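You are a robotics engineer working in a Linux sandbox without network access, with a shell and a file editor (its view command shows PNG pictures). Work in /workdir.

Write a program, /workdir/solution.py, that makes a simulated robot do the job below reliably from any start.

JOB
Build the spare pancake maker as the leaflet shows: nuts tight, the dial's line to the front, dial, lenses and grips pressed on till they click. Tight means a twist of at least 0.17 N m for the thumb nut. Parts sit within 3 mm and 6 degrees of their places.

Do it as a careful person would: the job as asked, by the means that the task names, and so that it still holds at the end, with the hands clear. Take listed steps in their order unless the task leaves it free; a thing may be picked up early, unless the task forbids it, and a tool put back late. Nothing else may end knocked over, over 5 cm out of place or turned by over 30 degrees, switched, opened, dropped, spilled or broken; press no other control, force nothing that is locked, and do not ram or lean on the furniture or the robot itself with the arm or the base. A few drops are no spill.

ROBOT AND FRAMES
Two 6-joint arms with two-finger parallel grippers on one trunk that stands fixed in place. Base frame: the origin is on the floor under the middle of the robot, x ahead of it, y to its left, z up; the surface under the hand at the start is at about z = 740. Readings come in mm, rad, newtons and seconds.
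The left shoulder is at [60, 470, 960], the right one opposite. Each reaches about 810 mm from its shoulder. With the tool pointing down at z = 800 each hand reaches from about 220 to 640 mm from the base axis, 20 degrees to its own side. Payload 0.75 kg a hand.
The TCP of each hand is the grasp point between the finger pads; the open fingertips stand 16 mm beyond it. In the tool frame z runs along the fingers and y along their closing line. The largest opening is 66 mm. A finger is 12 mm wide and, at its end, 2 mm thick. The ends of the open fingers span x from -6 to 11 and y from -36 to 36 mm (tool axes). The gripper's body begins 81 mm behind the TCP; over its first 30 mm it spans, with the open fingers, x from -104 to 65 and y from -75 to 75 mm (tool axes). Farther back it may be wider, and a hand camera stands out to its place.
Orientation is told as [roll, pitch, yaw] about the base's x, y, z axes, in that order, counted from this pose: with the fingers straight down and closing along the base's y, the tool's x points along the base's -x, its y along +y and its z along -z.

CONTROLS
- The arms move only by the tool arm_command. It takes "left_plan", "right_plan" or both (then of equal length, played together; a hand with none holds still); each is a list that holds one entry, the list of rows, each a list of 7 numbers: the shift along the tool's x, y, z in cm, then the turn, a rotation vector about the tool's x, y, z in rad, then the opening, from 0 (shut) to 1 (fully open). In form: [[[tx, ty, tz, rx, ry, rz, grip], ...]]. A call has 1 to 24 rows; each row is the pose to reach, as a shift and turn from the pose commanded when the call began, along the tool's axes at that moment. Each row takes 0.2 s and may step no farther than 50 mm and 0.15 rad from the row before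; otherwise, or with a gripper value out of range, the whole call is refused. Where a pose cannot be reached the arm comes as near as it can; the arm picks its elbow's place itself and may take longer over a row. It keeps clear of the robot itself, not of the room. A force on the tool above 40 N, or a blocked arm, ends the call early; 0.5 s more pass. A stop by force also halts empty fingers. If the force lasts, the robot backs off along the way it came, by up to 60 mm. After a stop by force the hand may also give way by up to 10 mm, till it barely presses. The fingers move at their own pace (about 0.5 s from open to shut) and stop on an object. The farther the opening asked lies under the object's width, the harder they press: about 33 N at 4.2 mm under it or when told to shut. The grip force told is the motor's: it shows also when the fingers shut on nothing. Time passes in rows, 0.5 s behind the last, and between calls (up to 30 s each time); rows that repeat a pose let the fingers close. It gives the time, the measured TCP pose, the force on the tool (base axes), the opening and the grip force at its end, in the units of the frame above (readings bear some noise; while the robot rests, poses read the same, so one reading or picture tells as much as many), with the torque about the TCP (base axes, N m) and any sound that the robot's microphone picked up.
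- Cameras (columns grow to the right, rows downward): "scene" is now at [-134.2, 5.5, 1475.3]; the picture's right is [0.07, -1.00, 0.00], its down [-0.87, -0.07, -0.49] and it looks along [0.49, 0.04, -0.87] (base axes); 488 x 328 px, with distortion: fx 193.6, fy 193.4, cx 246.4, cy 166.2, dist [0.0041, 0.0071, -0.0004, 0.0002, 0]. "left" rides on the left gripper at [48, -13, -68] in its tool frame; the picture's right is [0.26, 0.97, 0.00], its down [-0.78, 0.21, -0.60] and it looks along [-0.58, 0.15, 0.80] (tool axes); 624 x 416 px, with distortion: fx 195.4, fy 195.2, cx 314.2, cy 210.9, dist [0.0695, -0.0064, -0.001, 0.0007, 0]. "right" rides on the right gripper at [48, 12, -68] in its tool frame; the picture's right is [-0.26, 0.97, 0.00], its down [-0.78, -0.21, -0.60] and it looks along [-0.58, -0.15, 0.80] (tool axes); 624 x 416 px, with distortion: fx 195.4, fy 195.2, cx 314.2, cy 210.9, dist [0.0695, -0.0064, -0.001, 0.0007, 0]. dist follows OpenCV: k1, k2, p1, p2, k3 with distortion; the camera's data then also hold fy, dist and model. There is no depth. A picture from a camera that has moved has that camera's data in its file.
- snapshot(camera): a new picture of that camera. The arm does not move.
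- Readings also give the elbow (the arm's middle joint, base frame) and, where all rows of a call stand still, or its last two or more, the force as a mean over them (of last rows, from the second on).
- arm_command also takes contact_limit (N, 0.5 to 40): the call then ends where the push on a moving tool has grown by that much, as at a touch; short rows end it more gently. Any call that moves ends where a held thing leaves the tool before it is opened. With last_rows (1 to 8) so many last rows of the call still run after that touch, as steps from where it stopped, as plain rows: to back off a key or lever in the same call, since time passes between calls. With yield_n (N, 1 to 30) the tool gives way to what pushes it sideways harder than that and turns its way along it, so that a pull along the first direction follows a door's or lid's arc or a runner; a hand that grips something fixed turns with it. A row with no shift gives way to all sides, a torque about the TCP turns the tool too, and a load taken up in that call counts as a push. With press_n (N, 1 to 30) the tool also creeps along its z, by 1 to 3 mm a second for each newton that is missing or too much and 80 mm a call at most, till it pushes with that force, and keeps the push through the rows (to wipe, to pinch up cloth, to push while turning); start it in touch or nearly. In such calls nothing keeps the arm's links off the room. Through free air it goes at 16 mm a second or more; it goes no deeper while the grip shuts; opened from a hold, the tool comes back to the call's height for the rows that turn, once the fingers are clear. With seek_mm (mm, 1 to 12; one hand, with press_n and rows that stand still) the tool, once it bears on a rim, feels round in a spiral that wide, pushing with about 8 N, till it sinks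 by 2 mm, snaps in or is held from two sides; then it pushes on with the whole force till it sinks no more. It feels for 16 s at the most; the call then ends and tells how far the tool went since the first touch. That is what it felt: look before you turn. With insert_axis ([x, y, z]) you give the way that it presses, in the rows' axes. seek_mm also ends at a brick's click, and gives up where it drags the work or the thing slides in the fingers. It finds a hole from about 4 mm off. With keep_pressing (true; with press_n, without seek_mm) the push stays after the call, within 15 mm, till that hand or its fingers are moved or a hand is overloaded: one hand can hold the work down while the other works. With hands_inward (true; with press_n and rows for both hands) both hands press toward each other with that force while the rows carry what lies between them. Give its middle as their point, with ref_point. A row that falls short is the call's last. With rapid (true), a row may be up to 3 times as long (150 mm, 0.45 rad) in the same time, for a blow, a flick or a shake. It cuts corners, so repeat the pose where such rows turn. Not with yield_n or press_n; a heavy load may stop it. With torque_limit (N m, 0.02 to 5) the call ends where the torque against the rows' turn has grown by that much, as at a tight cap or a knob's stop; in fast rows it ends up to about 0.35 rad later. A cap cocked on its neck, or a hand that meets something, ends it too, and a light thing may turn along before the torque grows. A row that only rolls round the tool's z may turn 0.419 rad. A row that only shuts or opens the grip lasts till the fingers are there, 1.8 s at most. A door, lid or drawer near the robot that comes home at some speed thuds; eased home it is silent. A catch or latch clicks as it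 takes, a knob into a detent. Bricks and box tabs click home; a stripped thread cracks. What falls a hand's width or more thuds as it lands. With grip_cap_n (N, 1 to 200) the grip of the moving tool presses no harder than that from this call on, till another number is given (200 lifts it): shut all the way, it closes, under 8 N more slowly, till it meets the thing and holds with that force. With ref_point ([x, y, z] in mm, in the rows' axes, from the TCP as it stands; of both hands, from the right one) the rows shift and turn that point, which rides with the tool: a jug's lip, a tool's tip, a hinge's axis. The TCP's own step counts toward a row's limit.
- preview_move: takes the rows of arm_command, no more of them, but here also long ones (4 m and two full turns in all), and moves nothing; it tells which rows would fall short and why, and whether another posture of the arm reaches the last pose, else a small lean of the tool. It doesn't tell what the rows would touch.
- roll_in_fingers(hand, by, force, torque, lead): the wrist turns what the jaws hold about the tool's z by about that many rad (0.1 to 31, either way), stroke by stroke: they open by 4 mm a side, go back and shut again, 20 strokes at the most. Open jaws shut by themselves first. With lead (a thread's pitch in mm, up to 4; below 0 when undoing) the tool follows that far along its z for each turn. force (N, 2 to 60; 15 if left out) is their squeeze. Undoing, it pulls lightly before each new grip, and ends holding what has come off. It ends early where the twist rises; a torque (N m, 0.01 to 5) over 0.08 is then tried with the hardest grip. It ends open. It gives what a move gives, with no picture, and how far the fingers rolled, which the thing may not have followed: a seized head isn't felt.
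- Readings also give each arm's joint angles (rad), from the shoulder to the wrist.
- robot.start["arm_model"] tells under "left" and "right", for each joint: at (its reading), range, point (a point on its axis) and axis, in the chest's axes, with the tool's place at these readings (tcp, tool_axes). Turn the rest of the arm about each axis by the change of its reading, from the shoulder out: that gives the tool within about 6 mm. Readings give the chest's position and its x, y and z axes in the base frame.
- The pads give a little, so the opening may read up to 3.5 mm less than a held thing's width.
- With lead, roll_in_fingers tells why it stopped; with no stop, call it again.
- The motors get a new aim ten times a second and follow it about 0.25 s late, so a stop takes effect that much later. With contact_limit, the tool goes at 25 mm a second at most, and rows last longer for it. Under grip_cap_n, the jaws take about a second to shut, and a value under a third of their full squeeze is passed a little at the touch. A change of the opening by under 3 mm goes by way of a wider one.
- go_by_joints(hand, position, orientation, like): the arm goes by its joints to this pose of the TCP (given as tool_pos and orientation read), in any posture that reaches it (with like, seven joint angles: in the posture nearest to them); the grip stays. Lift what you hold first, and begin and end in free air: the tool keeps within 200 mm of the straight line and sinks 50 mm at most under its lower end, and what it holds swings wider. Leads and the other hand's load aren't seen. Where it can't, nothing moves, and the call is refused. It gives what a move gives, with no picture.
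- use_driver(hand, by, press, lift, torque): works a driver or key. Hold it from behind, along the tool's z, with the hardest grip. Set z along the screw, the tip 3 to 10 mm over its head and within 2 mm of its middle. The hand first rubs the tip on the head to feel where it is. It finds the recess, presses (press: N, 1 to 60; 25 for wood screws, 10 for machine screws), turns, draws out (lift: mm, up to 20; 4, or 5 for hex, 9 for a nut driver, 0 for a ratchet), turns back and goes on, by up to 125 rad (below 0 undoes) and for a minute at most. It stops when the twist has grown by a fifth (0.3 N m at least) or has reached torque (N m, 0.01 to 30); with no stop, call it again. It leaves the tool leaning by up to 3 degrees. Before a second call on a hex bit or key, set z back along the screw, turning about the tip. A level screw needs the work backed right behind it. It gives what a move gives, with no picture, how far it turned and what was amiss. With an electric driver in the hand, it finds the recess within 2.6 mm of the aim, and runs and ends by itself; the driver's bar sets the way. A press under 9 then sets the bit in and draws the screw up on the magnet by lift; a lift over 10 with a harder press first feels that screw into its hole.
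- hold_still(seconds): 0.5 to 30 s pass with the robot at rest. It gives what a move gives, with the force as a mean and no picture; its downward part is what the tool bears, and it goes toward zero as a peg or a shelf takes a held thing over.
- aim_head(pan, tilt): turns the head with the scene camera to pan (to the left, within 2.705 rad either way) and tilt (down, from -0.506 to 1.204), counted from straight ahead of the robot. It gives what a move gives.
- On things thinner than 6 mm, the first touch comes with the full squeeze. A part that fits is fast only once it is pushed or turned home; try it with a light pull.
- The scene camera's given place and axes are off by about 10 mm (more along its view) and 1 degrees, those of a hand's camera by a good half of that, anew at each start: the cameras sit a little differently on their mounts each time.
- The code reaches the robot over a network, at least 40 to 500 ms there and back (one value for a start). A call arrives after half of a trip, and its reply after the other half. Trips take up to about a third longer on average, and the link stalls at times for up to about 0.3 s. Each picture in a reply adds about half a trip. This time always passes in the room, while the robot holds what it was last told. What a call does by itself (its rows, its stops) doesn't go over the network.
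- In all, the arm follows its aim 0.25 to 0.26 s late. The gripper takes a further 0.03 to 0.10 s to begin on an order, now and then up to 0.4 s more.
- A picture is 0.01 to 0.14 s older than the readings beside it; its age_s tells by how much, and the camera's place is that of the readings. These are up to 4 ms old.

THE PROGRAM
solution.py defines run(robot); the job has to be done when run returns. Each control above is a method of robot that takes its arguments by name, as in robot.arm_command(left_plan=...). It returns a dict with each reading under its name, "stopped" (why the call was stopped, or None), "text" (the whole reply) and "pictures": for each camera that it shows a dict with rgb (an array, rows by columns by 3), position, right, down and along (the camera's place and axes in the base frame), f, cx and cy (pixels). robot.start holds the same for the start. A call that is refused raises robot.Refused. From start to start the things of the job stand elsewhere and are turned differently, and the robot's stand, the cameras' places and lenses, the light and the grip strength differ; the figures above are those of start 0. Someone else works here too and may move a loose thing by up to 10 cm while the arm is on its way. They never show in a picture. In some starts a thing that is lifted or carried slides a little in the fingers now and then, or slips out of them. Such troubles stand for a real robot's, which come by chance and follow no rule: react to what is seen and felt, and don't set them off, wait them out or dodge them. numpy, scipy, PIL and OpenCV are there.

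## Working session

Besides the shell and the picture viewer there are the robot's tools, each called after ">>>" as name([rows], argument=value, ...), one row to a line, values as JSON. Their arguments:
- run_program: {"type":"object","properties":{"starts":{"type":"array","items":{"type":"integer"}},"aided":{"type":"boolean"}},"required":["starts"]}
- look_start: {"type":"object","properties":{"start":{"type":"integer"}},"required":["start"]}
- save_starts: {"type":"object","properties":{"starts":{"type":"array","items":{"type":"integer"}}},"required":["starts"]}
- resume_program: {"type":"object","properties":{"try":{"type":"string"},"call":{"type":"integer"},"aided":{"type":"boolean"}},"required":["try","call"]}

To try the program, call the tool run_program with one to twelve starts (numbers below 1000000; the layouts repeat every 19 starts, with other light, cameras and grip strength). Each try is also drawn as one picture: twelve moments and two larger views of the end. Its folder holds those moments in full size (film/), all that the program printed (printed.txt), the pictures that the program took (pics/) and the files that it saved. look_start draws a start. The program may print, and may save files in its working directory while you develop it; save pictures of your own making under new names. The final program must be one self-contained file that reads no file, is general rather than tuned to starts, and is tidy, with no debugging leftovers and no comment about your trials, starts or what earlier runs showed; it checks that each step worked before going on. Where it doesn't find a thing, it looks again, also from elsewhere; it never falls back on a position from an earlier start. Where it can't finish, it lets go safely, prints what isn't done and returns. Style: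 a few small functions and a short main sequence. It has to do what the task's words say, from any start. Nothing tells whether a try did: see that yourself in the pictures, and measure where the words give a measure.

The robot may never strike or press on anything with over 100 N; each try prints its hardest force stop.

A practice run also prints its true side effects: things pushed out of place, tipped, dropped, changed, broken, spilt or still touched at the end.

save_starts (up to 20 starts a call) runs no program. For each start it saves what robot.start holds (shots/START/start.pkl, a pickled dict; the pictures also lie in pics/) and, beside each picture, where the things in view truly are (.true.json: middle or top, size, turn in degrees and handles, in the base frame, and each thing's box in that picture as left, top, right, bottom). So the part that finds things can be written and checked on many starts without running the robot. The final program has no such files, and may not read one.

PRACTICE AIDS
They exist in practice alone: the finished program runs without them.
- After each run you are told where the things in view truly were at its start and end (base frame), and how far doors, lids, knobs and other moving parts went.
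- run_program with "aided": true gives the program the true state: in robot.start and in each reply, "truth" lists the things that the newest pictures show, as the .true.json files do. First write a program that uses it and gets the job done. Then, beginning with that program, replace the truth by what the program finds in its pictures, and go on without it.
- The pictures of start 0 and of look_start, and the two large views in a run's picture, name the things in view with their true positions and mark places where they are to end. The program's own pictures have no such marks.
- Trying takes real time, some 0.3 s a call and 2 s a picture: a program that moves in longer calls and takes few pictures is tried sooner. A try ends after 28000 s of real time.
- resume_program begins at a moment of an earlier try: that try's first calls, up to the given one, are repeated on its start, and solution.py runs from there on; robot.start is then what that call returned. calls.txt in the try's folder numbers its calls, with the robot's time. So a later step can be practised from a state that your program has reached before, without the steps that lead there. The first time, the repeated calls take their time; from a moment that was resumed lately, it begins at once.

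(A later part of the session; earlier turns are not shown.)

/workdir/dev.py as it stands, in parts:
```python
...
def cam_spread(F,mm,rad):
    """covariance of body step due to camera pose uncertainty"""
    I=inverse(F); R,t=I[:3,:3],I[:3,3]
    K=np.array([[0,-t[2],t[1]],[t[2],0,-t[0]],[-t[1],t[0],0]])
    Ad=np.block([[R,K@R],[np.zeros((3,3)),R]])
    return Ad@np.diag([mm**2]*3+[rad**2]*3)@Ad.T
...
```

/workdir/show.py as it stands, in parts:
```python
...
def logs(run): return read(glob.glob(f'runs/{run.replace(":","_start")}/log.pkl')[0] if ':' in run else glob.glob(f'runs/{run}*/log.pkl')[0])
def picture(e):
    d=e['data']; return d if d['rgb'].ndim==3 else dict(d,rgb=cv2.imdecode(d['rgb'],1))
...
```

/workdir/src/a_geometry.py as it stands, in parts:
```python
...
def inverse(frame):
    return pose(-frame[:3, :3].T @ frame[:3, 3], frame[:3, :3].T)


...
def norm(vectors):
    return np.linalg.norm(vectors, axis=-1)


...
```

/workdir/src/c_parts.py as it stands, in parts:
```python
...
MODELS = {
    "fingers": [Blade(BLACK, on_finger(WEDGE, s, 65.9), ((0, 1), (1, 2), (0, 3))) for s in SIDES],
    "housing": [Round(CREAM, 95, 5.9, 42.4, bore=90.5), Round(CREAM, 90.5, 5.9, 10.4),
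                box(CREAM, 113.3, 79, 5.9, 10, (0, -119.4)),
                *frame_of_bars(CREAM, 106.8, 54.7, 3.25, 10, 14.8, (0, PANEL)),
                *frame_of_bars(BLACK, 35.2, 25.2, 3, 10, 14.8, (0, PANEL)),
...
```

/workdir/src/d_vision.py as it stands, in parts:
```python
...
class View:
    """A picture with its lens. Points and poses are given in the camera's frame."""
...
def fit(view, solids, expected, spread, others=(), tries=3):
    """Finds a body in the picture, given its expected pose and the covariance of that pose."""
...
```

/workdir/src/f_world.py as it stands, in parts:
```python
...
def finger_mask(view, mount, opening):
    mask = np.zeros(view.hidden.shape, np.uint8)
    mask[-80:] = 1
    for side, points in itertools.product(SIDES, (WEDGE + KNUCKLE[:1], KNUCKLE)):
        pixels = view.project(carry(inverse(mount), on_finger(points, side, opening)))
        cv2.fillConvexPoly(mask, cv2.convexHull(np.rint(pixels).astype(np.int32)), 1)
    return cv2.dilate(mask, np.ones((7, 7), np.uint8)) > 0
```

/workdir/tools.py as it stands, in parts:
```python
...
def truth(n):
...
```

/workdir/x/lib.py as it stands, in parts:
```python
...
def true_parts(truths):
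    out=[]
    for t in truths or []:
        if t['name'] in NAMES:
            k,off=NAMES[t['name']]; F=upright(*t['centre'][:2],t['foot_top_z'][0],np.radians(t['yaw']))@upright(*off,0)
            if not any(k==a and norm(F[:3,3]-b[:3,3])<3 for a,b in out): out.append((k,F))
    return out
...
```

```bash
cd /workdir; grep -v -E 'settle|^\[[^]]*\] found' runs/018_start0/trace.txt | cut -c1-190 | head -170
```

```text
[15 p6 42s]  - park
[30 p12 79s] #### CALL 30 step 0 fuse
[30 p12 79s] == relay ('insulator', 'right', np.float64(5.0), array([312.3, -51.7, 739.8]), '->', array([ 290., -125.,  740.]), 'lean', 0)
[30 p12 79s]  - pick
[30 p12 79s]  - grasp
[33 p13 86s]   see insulator ok q=0.81 n=105 chi=5 [-0.   3.3  1.2] [ 0.1 -0.  -0.4]
[35 p14 88s]   see insulator ok q=0.77 n=102 chi=1 [-0.2  0.3 -0. ] [-0.  -0.  -0.1]
[38 p14 94s]    opening 30.4
[40 p15 96s]   see insulator ok q=0.72 n=78 chi=0 [-0.1 -0.1 -0.4] [ 0.  -0.1 -0. ]
[40 p15 96s]    in hand [-0.6 -1.  -0.5 -0.1 -0.2 -0. ] 30.4
[40 p15 96s]  - put_down
[42 p16 99s]   see insulator ok q=0.75 n=78 chi=0 [ 0.1  0.2 -0.3] [ 0.2 -0.1  0. ]
[44 p16 103s]     TAP [0.8 0.  0.2]
[44 p16 103s]  - let_go
[48 p17 107s]   see insulator ok q=0.83 n=102 chi=0 [ 0.3 -0.3  0.5] [-0.  -0.  -0.1]
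[48 p17 107s] == drag_housing ('housing', 'left', np.float64(10.9), array([540.8,  -9. , 739.8]), '->', array([405., -15., 740.]), 'lean', 0)
[48 p17 107s]  - grasp
[48 p17 107s]  - park
[52 p18 116s]   see housing ok q=0.76 n=1205 chi=2 [ 1.1  1.5 -0.3] [ 0.2  0.1 -0. ]
[55 p19 120s]   see housing ok q=0.73 n=1079 chi=1 [0.  0.2 0.2] [ 0.1  0.1 -0. ]
[60 p19 128s]    opening 28.6
[62 p20 130s]   see housing ok q=0.63 n=802 chi=0 [-1.2  1.  -0.3] [0.2 0.2 0.8]
[64 p21 133s]   see housing ok q=0.61 n=736 chi=7 [-5.5  6.8 -0.8] [ 0.3 -0.   4.6]
[66 p22 136s]   see housing ok q=0.51 n=628 chi=11 [-8.5  8.  -0.3] [0.4 0.2 5.5]
[68 p23 139s]   see housing ok q=0.68 n=592 chi=1 [-1.7  2.6 -0.3] [-0.   0.4  2.1]
[70 p24 142s]   see housing ok q=0.67 n=592 chi=1 [-0.6  0.6 -0.8] [0.1 0.3 0.3]
[72 p25 144s]   see housing ok q=0.68 n=599 chi=1 [-0.3 -0.2 -0.6] [-0.1  0.4 -0. ]
[74 p26 146s]   see housing ok q=0.66 n=601 chi=0 [-0.2 -0.1 -0.6] [-0.1  0.3 -0. ]
[74 p26 146s]  - let_go
[78 p27 150s]   see housing ok q=0.75 n=965 chi=3 [-0.4 -0.2 -0.9] [0.1 0.2 0. ]
[78 p27 150s] housing [402.9 -15.4 739.9] -102.5430925629066 -102.40611215525861
[78 p27 150s] #### CALL 78 step 0 fuse
[78 p27 150s] == fit_part ('fuse', 'left', np.float64(4.4), array([554.8, 321.1, 739.9]), '->', array([ -34. , -125.7,   10. ]), 'lean', 0)
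[78 p27 150s]  - pick
[78 p27 150s]  - grasp
[81 p28 158s]   see fuse ok q=0.94 n=96 chi=4 [ 0.1 -2.7  1. ] [-0.   0.   0.5]
[83 p29 160s]   see fuse ok q=0.89 n=112 chi=2 [-0.1 -0.2  0.7] [0.  0.  0.2]
[87 p29 166s]    opening 12.8
[89 p30 168s]   see fuse ok q=0.86 n=66 chi=2 [ 0.  -0.6 -0.1] [1.1 0.  0.6]
[89 p30 168s]    in hand [ 0.  -0.6 -0.1  1.1  0.1  0.5] 12.8
[89 p30 168s]  - lower
[91 p30 175s]  - check_view
[92 p31 175s]   see housing ok q=0.68 n=812 chi=17 [-2.7  1.4 -1.8] [ 0.2  0.2 -0.2]
[92 p31 175s]   see fuse ok q=0.77 n=66 chi=1 [-0.2 -0.   0.2] [0.3 0.2 0.6]
[92 p31 175s]    at [ -30.9 -128.7   43.7] -179.5 0.6 truth (array([ -32.1, -128.7,   43. ]), -1, 1)
[95 p31 180s]  - check_view
[96 p32 180s]   see housing ok q=0.69 n=710 chi=2 [-0.4  0.4 -0.1] [0.  0.  0.1]
[96 p32 180s]   see fuse ok q=0.58 n=65 chi=1 [0.  0.2 0.2] [ 0.2  0.1 -0.3]
[96 p32 180s]    at [ -33.4 -126.4   18. ] 179.7 0.6 truth (array([ -34.7, -126.2,   17. ]), -1, 1)
[99 p32 185s]     TAP [ 0.8 -0.7  2.8]
[100 p32 186s]     press 3 [ 0.  -0.3 -0.6] h (array([ -34.2, -126.6,   11.4]), -179.9, 0.6) 12.8
[100 p32 186s]  - let_go
[103 p32 191s]  - check_view
[104 p33 191s]   see housing ok q=0.68 n=990 chi=3 [-0.5 -0.5 -0.6] [-0.   0.1 -0.1]
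[104 p33 191s]   see fuse ok q=0.85 n=91 chi=2 [ 0.2 -0.7  0.2] [ 0.2 -0.9 -0.2]
[104 p33 191s] FINAL fuse [ 0.2 -0.7  0.2] [ 0.2 -0.9 -0.2] truth (array([ -34.7, -126.2,   10. ]), 0, 0) wall 225 cpu 24
[104 p33 191s] #### CALL 104 step 1 thermostat
[104 p33 191s] == fit_part ('thermostat', 'left', np.float64(2.9), array([374. , 195.1, 739.6]), '->', array([   0. , -125.7,   10. ]), 'lean', 0)
[104 p33 191s]  - pick
[104 p33 191s]  - grasp
[106 p34 195s]   see thermostat NO q=0.49 n=171 chi=3 [-0.   2.3 -0.9] [ 0.   0.  -0.1]
[106 p34 195s]   see thermostat NO q=0.49 n=171 chi=2 [-0.   2.3 -1. ] [-0.   0.  -0.1]
[106 p34 195s]   see thermostat NO q=0.50 n=171 chi=1 [-0.   2.4 -1.1] [-0.   0.  -0.1]
[106 p34 195s] !!!! TROUBLE the thermostat is not where it was ['run', 'advance', 'fit_part', 'pick', 'grasp', 'track']
[108 p35 199s]   see housing ok q=0.82 n=624 chi=2 [-1.2 -2.1 -0.5] [-0.1  0.1 -0. ]
[108 p35 199s]   see shield ok q=0.72 n=582 chi=1 [ 1.  -0.2  0.4] [ 0.  -0.1 -0.1]
[108 p35 199s]   see element ok q=0.87 n=384 chi=1 [-0.9  1.4  0.4] [ 0.   0.1 -0.1]
[110 p36 203s]   see shield ok q=0.67 n=582 chi=1 [ 0.1 -1.1  1. ] [-0.2 -0.  -0. ]
[110 p36 203s]   see element ok q=0.88 n=262 chi=1 [ 0.4 -0.5 -0.1] [-0.  -0.   0.1]
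[112 p37 207s]   see housing ok q=0.76 n=1213 chi=1 [-0.7 -0.  -0.9] [-0.   0.1  0. ]
[112 p37 207s]   see shield ok q=0.78 n=461 chi=0 [ 0.1 -0.1  0.4] [ 0.  -0.1  0. ]
[112 p37 207s]   see element ok q=0.90 n=386 chi=0 [-0.1 -0.1  0.4] [-0.  0. -0.]
[112 p37 207s]   see cover ok q=0.86 n=441 chi=1 [ 0.  -0.3  0.3] [ 0.1 -0.   0. ]
[112 p37 207s]   see insulator ok q=0.89 n=108 chi=15 [ 0.2 -3.3  0.7] [-0.   0.   0.4]
[112 p37 207s]   see dial ok q=0.79 n=99 chi=0 [-0.   0.4  0. ] [-0.  -0.  -0.3]
[112 p37 207s]   see nut ok q=0.83 n=71 chi=0 [0.4 0.2 0. ] [-0. -0. -0.]
[112 p37 207s]   see red lens ok q=0.87 n=63 chi=0 [ 0.2  0.  -0. ] [ 0.  -0.   0.1]
[112 p37 207s]   see green lens ok q=0.78 n=49 chi=0 [ 0.5  0.2 -0. ] [ 0. -0. -0.]
[112 p37 207s]   see thermostat ok q=0.68 n=200 chi=1 [ 0.8 -0.4 -0.1] [-0.   0.   5.4]
[112 p37 207s] #### CALL 112 step 1 thermostat
[112 p37 207s] == fit_part ('thermostat', 'left', np.float64(2.9), array([374.1, 195.8, 740. ]), '->', array([   0. , -125.7,   10. ]), 'lean', 0)
[112 p37 207s]  - pick
[112 p37 207s]  - grasp
[114 p38 212s]   see thermostat ok q=0.51 n=168 chi=4 [ 0.   1.4 -0.6] [ 0.1 -0.   0. ]
[116 p39 214s]   see thermostat ok q=0.51 n=186 chi=3 [-0.3  0.7 -0.9] [-0.  -0.   0.1]
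[119 p39 219s]    opening 32.8
[121 p40 221s]   see thermostat ok q=0.60 n=144 chi=4 [-0.   1.1 -0.6] [ 2.   0.2 -0.3]
[121 p40 221s]    in hand [ 0.   0.3  0.2  1.9  0.2 -0.3] 32.8
[121 p40 221s]  - lower
[122 p40 226s]  - check_view
[123 p41 226s]   see housing ok q=0.71 n=727 chi=6 [-1.   0.9 -1.2] [ 0.2  0.1 -0. ]
[123 p41 226s]   see thermostat ok q=0.60 n=138 chi=2 [-0.2  0.4 -1.2] [-0.1  0.2  0. ]
[123 p41 226s]    at [   3.  -124.9   40.6] -0.3 0.2 truth (array([   2.5, -126.3,   43. ]), 0, 2)
[126 p41 231s]  - check_view
[127 p42 231s]   see housing ok q=0.69 n=659 chi=0 [-0.1 -0.1 -0.1] [0.  0.1 0. ]
[127 p42 231s]   see thermostat NO q=0.50 n=128 chi=1 [-0.  -0.  -0.3] [-0.3  0.1  0.3]
[127 p42 231s]   see thermostat ok q=0.64 n=110 chi=2 [ 0.1 -2.1 -0.7] [-5.4  0.1  0.4]
[127 p42 231s]    at [  -0.1 -127.6   16.8] 0.5 5.4 truth (array([  -0.4, -126.9,   20. ]), 0, 2)
[129 p42 235s]     TAP [ 1.1 -1.5  3.7]
[130 p42 237s]     press 3 [ 0.2 -0.  -0.8] h (array([  -1.2, -126.9,   10.3]), 0.1, 0.5) 32.8
[130 p42 237s]  - let_go
[133 p42 241s]  - check_view
[134 p43 241s]   see housing ok q=0.76 n=1027 chi=0 [-0.2 -0.1 -0.3] [0.  0.1 0. ]
[134 p43 241s]   see thermostat ok q=0.70 n=153 chi=4 [-0.   0.1 -2.9] [-0.6  0.1  0.7]
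[134 p43 241s] FINAL thermostat [-0.   0.1 -2.9] [-0.6  0.1  0.7] truth (array([  -0.7, -126. ,   10. ]), 0, 0) wall 298 cpu 29
[134 p43 241s] #### CALL 134 step 2 cover
[134 p43 241s] == fit_part ('cover', 'left', np.float64(8.5), array([311.5, 363.9, 741. ]), '->', array([   0. , -125.7,   10. ]), 'lean', 7)
[134 p43 241s]  - pick
[134 p43 241s]  - grasp
[136 p44 246s]   see cover ok q=0.80 n=372 chi=11 [-2.3  0.9  0.1] [0.1 0.1 0.1]
[138 p45 248s]   see cover ok q=0.80 n=379 chi=1 [-0.4 -0.  -0.1] [-0.  -0.1 -0. ]
[140 p45 252s]    opening 53.1
[142 p46 254s]   see cover ok q=0.77 n=376 chi=1 [-0.7 -0.2  0.2] [-0.  -0.2  0.2]
[142 p46 254s]    in hand [-0.7 -0.2  0.1  0.  -0.4  0.2] 53.1
[142 p46 254s]  - lower
[144 p46 263s]  - check_view
[145 p47 263s]   see housing ok q=0.66 n=377 chi=18 [-2.6 -2.1 -1. ] [-0.1  0.1  0.5]
[145 p47 263s]   see cover ok q=0.79 n=377 chi=1 [ 0.6 -0.   0.5] [-0.  -0.4 -0. ]
[145 p47 263s]    at [  -0.5 -125.7   49.7] -0.7 0.2 truth (array([   1. , -125.2,   48. ]), 0, 1)
[146 p47 265s]  - check_view
[147 p48 265s]   see housing ok q=0.65 n=346 chi=2 [-0.3 -0.3 -0.4] [ 0. -0. -0.]
[147 p48 265s]   see cover ok q=0.76 n=376 chi=0 [-0.1  0.  -0.1] [ 0.   0.1 -0. ]
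[147 p48 265s]    at [   0.5 -126.1   28.6] 0.1 0.1 truth (array([   2.2, -125.9,   26. ]), 0, 1)
[148 p48 267s]     TAP [ 0.8 -2.   6.2]
[152 p48 273s]  - check_view
[153 p49 273s]   see housing ok q=0.52 n=281 chi=1 [ 0.2  0.2 -0.1] [0.  0.  0.1]
[153 p49 273s]   see cover ok q=0.78 n=373 chi=0 [ 0.  0. -0.] [ 0. -0.  0.]
[153 p49 273s]    at [   0.1 -125.2   16.6] 0.0 0.1 truth (array([   2. , -124.9,   14. ]), 0, 1)
[154 p49 275s]     TAP [-1.  -0.1 -1.5]
[155 p49 277s]  - check_view
[156 p50 277s]   see housing ok q=0.54 n=285 chi=4 [-0.5 -0.1  0.1] [ 0.  -0.  -0.2]
[156 p50 277s]   see cover ok q=0.81 n=373 chi=0 [0.1 0.  0. ] [ 0.  -0.1 -0. ]
[156 p50 277s]    at [   1.2 -125.7   17.1] 0.4 0.2 truth (array([   2.2, -125.9,   14. ]), 1, 1)
[159 p50 282s]     TAP [ 0.7 -1.2  1.3]
[161 p50 284s]  - check_view
[162 p51 284s]   see housing ok q=0.57 n=293 chi=1 [-0.1 -0.3 -0.1] [ 0.  -0.   0.1]
[162 p51 284s]   see cover ok q=0.76 n=375 chi=0 [-0.1  0.  -0.1] [0.  0.1 0. ]
[162 p51 284s]    at [  -0.8 -126.2   18.6] 0.0 0.4 truth (array([   1.2, -126.1,   16. ]), 0, 1)
[165 p51 289s]     TAP [ 0.1 -0.3  1.3]
[168 p51 294s]  - check_view
[169 p52 294s]   see housing ok q=0.58 n=290 chi=0 [ 0.   0.1 -0. ] [-0. -0. -0.]
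[169 p52 294s]   see cover ok q=0.77 n=374 chi=0 [-0.1  0.  -0.1] [0.  0.1 0. ]
[169 p52 294s]    at [  -0.4 -125.9   18.6] -0.0 0.1 truth (array([   1.2, -126.1,   16. ]), 0, 1)
[171 p52 297s]     TAP [-1.1 -0.2 -1.2]
[173 p52 300s]  - check_view
[174 p53 300s]   see housing ok q=0.55 n=284 chi=1 [-0.2 -0.2 -0. ] [ 0. -0.  0.]
[174 p53 300s]   see cover ok q=0.75 n=372 chi=0 [-0.  0. -0.] [0. 0. 0.]
[174 p53 300s]    at [  -0.1 -125.5   17.8] -0.1 0.2 truth (array([   1. , -125.2,   15. ]), 0, 1)
[177 p53 305s]     TAP [-1.1 -1.4  1.3]
[178 p53 307s]  - check_view
[179 p54 307s]   see housing ok q=0.52 n=313 chi=0 [-0.1  0.1  0. ] [ 0. -0. -0.]
[179 p54 307s]   see cover ok q=0.77 n=372 chi=0 [0. 0. 0.] [ 0. -0. -0.]
[179 p54 307s]    at [   0.9 -125.8   18.3] 0.0 0.4 truth (array([   2.2, -125.9,   16. ]), 0, 1)
[182 p54 312s]     TAP [ 0.6 -0.5 -0.4]
[183 p54 313s]  - check_view
[184 p55 313s]   see housing ok q=0.57 n=284 chi=0 [-0.  -0.1  0. ] [ 0. -0. -0.]
[184 p55 313s]   see cover ok q=0.77 n=372 chi=0 [-0.  0. -0.] [0. 0. 0.]
[184 p55 313s]    at [   0.2 -125.8   17.8] -0.1 0.2 truth (array([   2.2, -125.9,   16. ]), 0, 1)
[187 p55 318s]     TAP [-0.3 -0.1  1.6]
[191 p55 324s]  - check_view
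[192 p56 324s]   see housing ok q=0.57 n=281 chi=0 [-0.   0.1  0.1] [ 0. -0.  0.]
[192 p56 324s]   see cover ok q=0.81 n=372 chi=0 [0.1 0.  0. ] [ 0.  -0.1 -0. ]
[192 p56 324s]    at [   2.3 -124.2   19.2] -0.1 0.5 truth (array([   3.9, -124.5,   17. ]), 0, 1)
[195 p56 329s]     TAP [-1.1 -0.9 -0.7]
[198 p56 333s]  - check_view
[199 p57 333s]   see housing ok q=0.57 n=285 chi=0 [ 0.1 -0.  -0.1] [ 0. -0. -0.]
[199 p57 333s]   see cover ok q=0.77 n=372 chi=0 [-0.1 -0.  -0. ] [-0.  0.  0.]
[199 p57 333s]    at [  -0.2 -125.7   17.5] 0.1 0.3 truth (array([   1.2, -126.1,   15. ]), 0, 1)
[202 p57 338s]     TAP [-1.4 -0.1  1.5]
[203 p57 340s]  - check_view
```

```bash
cd /workdir; export OMP_NUM_THREADS=1; SZ=624,416 S=1.3 N=2 python show.py 018:0 48 49 42 43; python - <<'E'
from tools import *
for t in truth(0)[:16]: print({k:v for k,v in t.items() if k not in('box',)})
E
```

```text
{'name': 'pancake maker housing', 'centre': [508.0, -20.0, 769.0], 'size': [191.0, 254.0, 58.0], 'yaw': -80.0, 'tilt': 0, 'foot_top_z': [740.0, 798.0]}
{'name': 'thermostat', 'centre': [377.0, 190.0, 760.0], 'size': [34.0, 31.0, 40.0], 'yaw': -145.0, 'tilt': 0, 'foot_top_z': [740.0, 780.0]}
{'name': 'heat fuse', 'centre': [557.0, 317.0, 748.0], 'size': [14.0, 26.0, 16.0], 'yaw': -18.0, 'tilt': 0, 'foot_top_z': [740.0, 756.0]}
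{'name': 'control cover', 'centre': [313.0, 360.0, 758.0], 'size': [106.0, 54.0, 36.0], 'yaw': 109.0, 'tilt': 0, 'foot_top_z': [740.0, 776.0]}
{'name': 'heat shield', 'centre': [543.0, 201.0, 752.0], 'size': [144.0, 144.0, 25.0], 'yaw': -102.0, 'tilt': 0, 'foot_top_z': [740.0, 765.0]}
{'name': 'insulator', 'centre': [464.0, -252.0, 753.0], 'size': [34.0, 34.0, 27.0], 'yaw': 27.0, 'tilt': 0, 'foot_top_z': [740.0, 767.0]}
{'name': 'insulator', 'centre': [383.0, -213.0, 753.0], 'size': [34.0, 34.0, 27.0], 'yaw': 105.0, 'tilt': 0, 'foot_top_z': [740.0, 767.0]}
{'name': 'insulator', 'centre': [309.0, -55.0, 753.0], 'size': [34.0, 34.0, 27.0], 'yaw': 167.0, 'tilt': 0, 'foot_top_z': [740.0, 767.0]}
{'name': 'heating element', 'centre': [467.0, 440.0, 764.0], 'size': [124.0, 149.0, 8.0], 'yaw': -107.0, 'tilt': 0, 'foot_top_z': [760.0, 768.0]}
{'name': 'hot plate', 'centre': [634.0, -365.0, 755.0], 'size': [252.0, 190.0, 31.0], 'yaw': 96.0, 'tilt': 0, 'foot_top_z': [740.0, 771.0]}
{'name': 'heat dial', 'centre': [318.0, 266.0, 748.0], 'size': [28.0, 28.0, 16.0], 'yaw': -73.0, 'tilt': 0, 'foot_top_z': [740.0, 756.0]}
{'name': 'red lens', 'centre': [422.0, 257.0, 748.0], 'size': [16.0, 16.0, 16.0], 'yaw': -8.0, 'tilt': 0, 'foot_top_z': [740.0, 756.0]}
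{'name': 'green lens', 'centre': [303.0, 167.0, 748.0], 'size': [16.0, 16.0, 16.0], 'yaw': -110.0, 'tilt': 0, 'foot_top_z': [740.0, 756.0]}
{'name': 'thumb nut', 'centre': [322.0, 124.0, 747.0], 'size': [24.0, 24.0, 15.0], 'yaw': 114.0, 'tilt': 0, 'foot_top_z': [740.0, 755.0]}
{'name': 'handle grip', 'centre': [404.0, -276.0, 757.0], 'size': [26.0, 26.0, 34.0], 'yaw': -100.0, 'tilt': 0, 'foot_top_z': [740.0, 774.0]}
{'name': 'thumb nut', 'centre': [438.0, -196.0, 747.0], 'size': [24.0, 24.0, 15.0], 'yaw': -64.0, 'tilt': 0, 'foot_top_z': [740.0, 755.0]}
```

View /workdir/v/a.png

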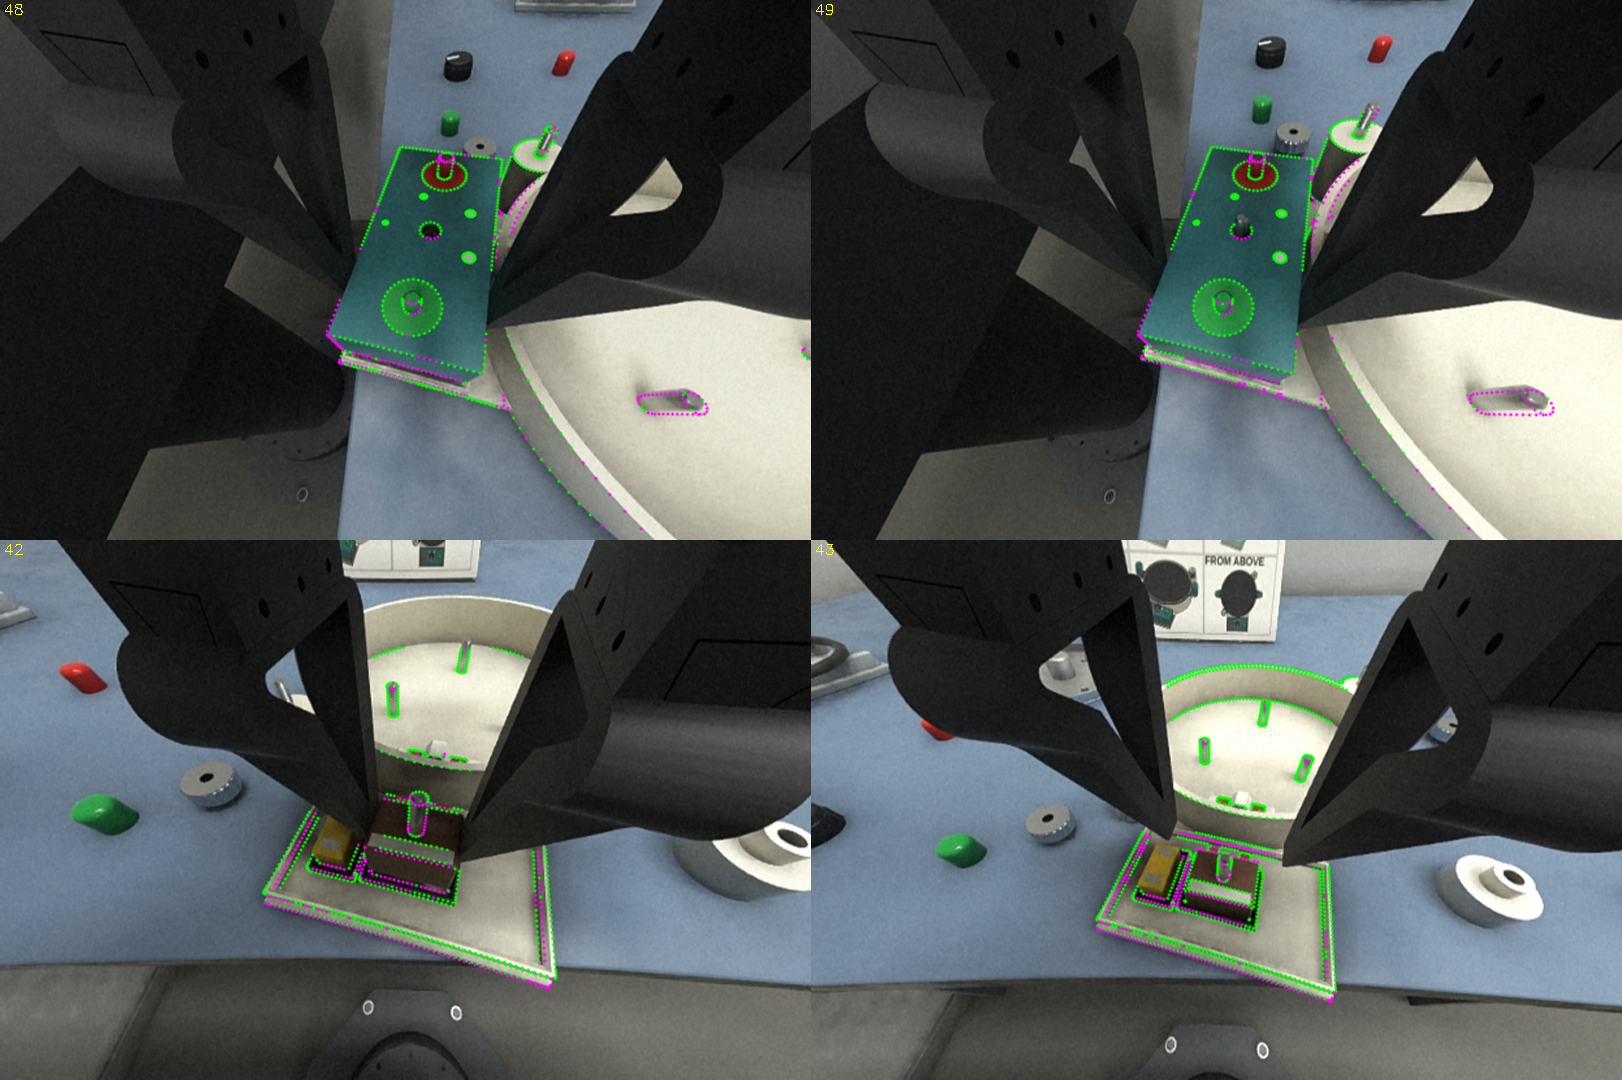

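```bash
cd /workdir; export OMP_NUM_THREADS=1; cat bund.py | head -70; cat > t30.py <<'E'
from show import *
def tr(e,kind,near):
    T=true_parts(e['truth']); H=[F for k,F in T if k=='housing']; R=[inverse(H[0])@F for k,F in T if k==kind] if H else []
    return min(R,key=lambda F:norm(F[:3,3]-near)) if R else None
for run in sys.argv[1:]:
    L=logs(run); print(run)
    for p in [e for e in L if e['tag']=='pic'][12:]:
        S=[e for e in L if e['tag']=='see' and e['pic']==p['pic'] and e['ok']]; H=[e for e in S if e['kind']=='housing']; O=[e for e in S if e['kind']!='housing']
        if not H or not O or len(O)>2: continue
        H,O=H[-1],O[-1]; v=View(picture(p)); v.hidden=finger_mask(v,H['mount'],H['opening']); R=inverse(H['frame'])@O['frame']; T=tr(p,O['kind'],R[:3,3])
        if T is None or (O['kind']=='cover' and p['pic']%4): continue
        F=[fit(v,MODELS[e['kind']],e['frame'],cam_spread(e['frame'],2,0.01)+np.diag([1,1,1,1e-5,1e-5,1e-5]),[(MODELS[k],G) for k,G in e['others']],8) for e in (H,O)]
        print(p['pic'],O['kind'],'ekf',R[:3,3]-T[:3,3],'freeH',(inverse(F[0].frame)@O['frame'])[:3,3]-T[:3,3],'both',(inverse(F[0].frame)@F[1].frame)[:3,3]-T[:3,3],f"q {H['q']:.2f}>{F[0].quality:.2f} {O['q']:.2f}>{F[1].quality:.2f}")
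E
python t30.py 018:0 018:2 018:7
```

```text
from show import *
import dev
def records(runs,kind,minq=0.35,maxd=190,step=1,held=None):
    out=[]
    for run in runs:
      for f in glob.glob(f'runs/{run}*/log.pkl'):
        L=read(f); P={e['pic']:e for e in L if e['tag']=='pic'}; L=list({(e['pic'],e['kind'],tuple((e['pred'][:3,3]/8).round())):e for e in L if e['tag']=='see'}.values())
        for e in [e for e in L if e['tag']=='see' and e['kind']==kind and e['q']>minq and norm(e['frame'][:3,3])<maxd and e['pic']>(8 if 'cam' in e else 4) and (held is None or e.get('held',False)==held)][::step]:
            d=picture(P[e['pic']]); v=View(d); v.hidden=finger_mask(v,e['mount'],e['opening'])
            out.append(dict(e,view=v,rgb=d['rgb'],file=f,occ=[(MODELS[k],F) for k,F in e['others'] if norm(F[:3,3]-e['frame'][:3,3])<200]))
    return out
def adjust(make,par,free,R,iters=6,reach=2.5,prior=(1.0,0.01),psig=3.0):
    par=dict(par); nP=len(free); n=nP+6*len(R); sp0=dev.spaced
    for e in R: e.setdefault('F',e['frame'])
    for it in range(iters):
        A=np.zeros((n,n)); b=np.zeros(n); res=[]
        for k,e in enumerate(R):
            v,F=e['view'],e['F']; rec=[]; sl=slice(nP+6*k,nP+6*k+6)
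            S=np.linalg.inv(e['spread']+np.diag([prior[0]**2]*3+[prior[1]**2]*3)); A[sl,sl]+=S; b[sl]-=S@step_between(e['pred'],F)
            def sp1(l): s=sp0(l); rec.append(s); return s
            M=make(par); dev.spaced=sp1; o=Outline(v,M,F,e['occ']); dev.spaced=sp0
            if len(o.points)<10: continue
            r=reach*(1-0.5*it/max(iters-1,1)); off,cl=o.match(F,round(r*2)/2)
            J=np.zeros((len(off),n)); J[:,sl]=(o.motion(F)*o.normal[...,None]).sum(1); px=o.pixels(F)
            for j,name in enumerate(free):
                p2=dict(par); p2[name]+=0.01; M=make(p2); itr=iter(rec); dev.spaced=lambda l:next(itr)
                E=np.vstack([s.edges(inverse(F)[:3,3]) for s in M]); dev.spaced=sp0
                J[:,j]=((v.project(carry(F,E[o.index,:3]))-px)*o.normal).sum(1)/0.01
            w=cl/(1+(off/(0.45*r))**2)**2
            A+=(J.T*w)@J; b+=J.T@(w*off); res.append(np.mean(np.sqrt(cl)*np.exp(-(off/o.slack)**2)))
        A+=np.diag([1/psig**2]*nP+[0]*(n-nP)); d=np.linalg.solve(A,b)
        for j,name in enumerate(free): par[name]+=d[j]
        for k,e in enumerate(R): e['F']=nudged(e['F'],d[nP+6*k:nP+6*k+6])
    sd=np.sqrt(np.diag(np.linalg.inv(A)))
    print(' '.join(f'{nm}={par[nm]:.2f}({sd[j]:.2f})' for j,nm in enumerate(free))); print('q',np.median([e['q'] for e in R]).round(2),'->',np.percentile(res,[10,50,90]),len(res))
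    return par
def draw(M,R,s=3,size=(130,110),at=(0,0,0),n=4,name='v/a.png'):
    ims=[]
    for e in R:
        F=e.get('F',e['frame']); o=Outline(e['view'],M,F,e['occ']); im=cv2.resize(e['rgb'],None,fx=s,fy=s,interpolation=cv2.INTER_CUBIC)
        if len(o.points):
            off,cl=o.match(F,1.5)
            for p,d,k in zip(o.pixels(F),off,cl): cv2.circle(im,tuple(np.rint(((p+0.5)*s-0.5)*16).astype(int)),14,(0,255,0) if k>0.2 and abs(d)<0.6 else (255,0,255),-1,cv2.LINE_AA,4)
        c=e['view'].project(carry(F,at)); ims.append(cv2.getRectSubPix(im,(int(size[0]*s),int(size[1]*s)),(float(round(c[0]*s)),float(round(c[1]*s))))[::-1,::-1])
    save(name,grid(ims,n))
018:0
31 fuse ekf [ 1.17 -0.01  0.67] freeH [1.15 0.   0.85] both [ 1.22 -0.08  0.99] q 0.68>0.69 0.77>0.78
32 fuse ekf [ 1.26 -0.18  0.95] freeH [ 1.25 -0.18  0.97] both [ 0.64  0.82 -0.86] q 0.69>0.70 0.58>0.71
33 fuse ekf [ 0.93 -0.19  0.16] freeH [ 0.91 -0.19  0.21] both [ 0.96 -0.6   1.03] q 0.68>0.68 0.85>0.85
35 element ekf [-1.37 -1.4   0.33] freeH [-1.33 -1.75  0.18] both [-1.47 -1.68  0.03] q 0.82>0.82 0.87>0.87
41 thermostat ekf [ 0.51  1.37 -2.44] freeH [ 0.43  1.36 -2.23] both [ 0.46  1.85 -3.82] q 0.71>0.73 0.60>0.63
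42 thermostat ekf [ 0.38 -0.62 -3.22] freeH [ 0.31 -0.62 -3.19] both [ 0.37 -0.64 -3.19] q 0.69>0.70 0.64>0.64
43 thermostat ekf [ 0.66  0.37 -2.92] freeH [ 0.64  0.34 -2.81] both [ 0.57  0.65 -3.91] q 0.76>0.76 0.70>0.74
48 cover ekf [-1.66 -0.23  2.61] freeH [1.03 0.39 3.3 ] both [0.88 0.42 3.17] q 0.65>0.66 0.76>0.76
52 cover ekf [-1.64  0.27  2.56] freeH [-1.6   0.3   2.38] both [-1.68  0.33  2.3 ] q 0.58>0.60 0.77>0.77
56 cover ekf [-1.65  0.32  2.2 ] freeH [0.01 0.51 2.83] both [0.12 0.5  2.94] q 0.57>0.67 0.81>0.81
60 cover ekf [-1.63  0.05  2.21] freeH [-1.57  0.08  2.17] both [-1.6   0.09  2.14] q 0.59>0.60 0.76>0.76
68 cover ekf [-1.39 -0.41  2.42] freeH [-1.56 -0.58  2.67] both [-1.66 -0.53  2.57] q 0.56>0.61 0.76>0.76
72 cover ekf [-1.65 -0.32  1.89] freeH [-0.81 -0.06  2.06] both [-0.54 -0.11  2.34] q 0.54>0.59 0.79>0.80
76 cover ekf [-1.21  0.12  2.32] freeH [0.66 0.28 3.06] both [0.64 0.3  3.04] q 0.57>0.66 0.75>0.75
018:2
16 fuse ekf [0.26 0.67 1.54] freeH [-0.1   0.75  1.13] both [-1.44  0.9   0.78] q 0.57>0.60 0.52>0.57
17 fuse ekf [0.19 0.15 1.68] freeH [-0.26  0.26  0.84] both [-0.4   0.48  0.36] q 0.54>0.61 0.58>0.60
18 fuse ekf [0.48 0.63 0.  ] freeH [ 0.07  0.81 -0.97] both [ 0.15  0.7  -0.76] q 0.63>0.65 0.72>0.77
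22 thermostat ekf [-0.55  1.28 -2.35] freeH [-0.53  1.3  -2.49] both [-1.32  1.74 -4.03] q 0.73>0.73 0.53>0.64
23 thermostat ekf [ 0.26 -0.32 -2.75] freeH [ 0.29 -0.33 -2.78] both [ 0.25 -0.34 -2.82] q 0.68>0.68 0.59>0.60
24 thermostat ekf [-0.27  0.97 -2.94] freeH [-0.23  0.98 -3.03] both [-0.21  0.66 -2.69] q 0.66>0.66 0.54>0.57
25 thermostat ekf [-0.92  0.91 -2.58] freeH [-0.88  0.94 -2.74] both [-0.85  0.89 -2.68] q 0.68>0.68 0.54>0.55
26 thermostat ekf [ 0.35  0.46 -2.27] freeH [ 0.34  0.36 -2.02] both [ 0.13  0.67 -3.14] q 0.68>0.70 0.59>0.63
32 cover ekf [ 0.03 -0.64  3.07] freeH [-0.   -0.54  3.06] both [-0.03 -0.64  3.13] q 0.77>0.77 0.78>0.77
36 cover ekf [1.98 0.82 2.99] freeH [1.98 0.81 3.06] both [2.31 0.96 2.73] q 0.58>0.58 0.76>0.77
40 cover ekf [1.04 0.63 2.85] freeH [-0.61  0.47  3.05] both [-0.57  0.5   3.01] q 0.58>0.68 0.77>0.77
44 cover ekf [1.49 0.77 2.8 ] freeH [1.48 0.71 2.83] both [1.31 0.66 2.96] q 0.57>0.57 0.78>0.79
52 cover ekf [-0.29  0.53  2.43] freeH [-1.61  0.55  2.33] both [-1.67  0.51  2.39] q 0.62>0.65 0.78>0.78
56 cover ekf [0.34 0.89 2.6 ] freeH [-1.24  0.75  2.5 ] both [-0.71  0.95  1.99] q 0.58>0.68 0.77>0.78
60 cover ekf [0.77 0.64 3.3 ] freeH [0.6  0.31 5.43] both [0.59 0.29 5.43] q 0.57>0.59 0.78>0.78
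64 cover ekf [0.85 0.03 3.99] freeH [-0.58 -0.13  4.08] both [-0.58 -0.13  4.08] q 0.55>0.66 0.78>0.78
018:7
14 element ekf [-0.17  0.75 -0.2 ] freeH [-0.29  0.85 -0.18] both [-0.3   0.85 -0.41] q 0.85>0.85 0.83>0.83
19 plate ekf [ 0.77  0.78 -0.71] freeH [ 0.84  0.52 -0.94] both [ 0.96  0.5  -1.28] q 0.81>0.81 0.69>0.70
20 plate ekf [-0.2   0.54 -1.25] freeH [-0.06  0.58 -1.62] both [-0.2   0.58 -1.88] q 0.86>0.87 0.75>0.75
25 element ekf [-0.26  0.75  1.24] freeH [-0.21  0.61  0.86] both [-0.44  0.65  0.74] q 0.81>0.81 0.88>0.89
34 fuse ekf [ 0.9   0.53 -0.66] freeH [ 0.84  1.15 -0.43] both [ 0.97  0.96 -0.89] q 0.57>0.67 0.78>0.80
35 fuse ekf [0.28 0.34 0.01] freeH [0.31 0.39 0.24] both [ 0.46  0.16 -0.23] q 0.64>0.65 0.72>0.73
36 fuse ekf [0.89 0.39 0.3 ] freeH [0.93 0.4  0.46] both [0.74 0.85 1.58] q 0.66>0.66 0.70>0.75
37 fuse ekf [-0.29  0.15  0.52] freeH [-0.27  0.16  0.56] both [-0.33  0.41  1.03] q 0.67>0.67 0.86>0.88
41 thermostat ekf [-0.7  -0.64 -3.3 ] freeH [-0.66 -0.65 -3.17] both [-0.69 -0.64 -3.14] q 0.59>0.59 0.69>0.69
42 thermostat ekf [-0.43 -0.31 -2.37] freeH [-0.41 -0.42 -2.39] both [-0.23 -0.13 -1.75] q 0.63>0.65 0.63>0.67
43 thermostat ekf [-0.43 -0.47 -2.45] freeH [-0.43 -0.46 -2.42] both [-0.27 -0.23 -1.82] q 0.61>0.61 0.64>0.65
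44 thermostat ekf [-0.02  0.69 -2.06] freeH [-0.01  0.69 -2.01] both [ 0.11 -0.4  -5.27] q 0.66>0.76 0.66>0.73
56 cover ekf [ 0.03 -0.14  1.75] freeH [ 0.05 -0.14  1.78] both [-0.08 -0.22  1.9 ] q 0.72>0.72 0.82>0.82
60 green lens ekf [0.56 1.34 2.82] freeH [1.16 1.46 2.97] both [1.21 1.42 2.93] q 0.66>0.70 0.65>0.67
61 green lens ekf [0.56 0.75 3.09] freeH [1.92 0.96 4.91] both [2.24 1.64 6.38] q 0.59>0.65 0.64>0.69
62 green lens ekf [0.14 1.28 2.18] freeH [1.62 1.6  4.6 ] both [1.61 1.38 4.19] q 0.57>0.67 0.63>0.64
63 green lens ekf [0.18 1.7  2.14] freeH [1.54 1.95 4.16] both [ 0.75 -0.16 -0.04] q 0.57>0.66 0.53>0.82
64 green lens ekf [0.3  1.56 2.56] freeH [1.55 1.68 5.  ] both [1.84 2.46 6.63] q 0.59>0.63 0.65>0.72
65 green lens ekf [-0.43  0.07  0.47] freeH [-0.31  0.16  0.15] both [-0.34  0.04 -0.48] q 0.67>0.69 0.76>0.78
69 red lens ekf [ 0.06 -0.07 -0.07] freeH [ 0.    0.03 -0.23] both [-0.   -0.01 -0.27] q 0.72>0.73 0.92>0.93
70 red lens ekf [ 0.49  0.09 -0.47] freeH [ 0.46  0.06 -0.18] both [ 0.4   0.08 -0.03] q 0.70>0.70 0.97>0.97
71 red lens ekf [-0.16 -0.52  0.69] freeH [-0.18 -0.56  0.98] both [ 0.69 -0.98 -1.22] q 0.66>0.67 0.70>0.81
75 dial ekf [-1.13 -0.2  -0.95] freeH [-0.11 -0.37 -0.55] both [-0.32 -0.45 -0.88] q 0.51>0.62 0.75>0.76
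76 dial ekf [-0.93  0.26 -1.04] freeH [-0.6   0.   -0.81] both [-0.72 -0.07 -1.04] q 0.63>0.65 0.76>0.76
77 dial ekf [-0.53 -0.4  -1.14] freeH [ 0.46 -0.65  0.01] both [ 0.59 -0.64  0.44] q 0.64>0.72 0.55>0.55
```

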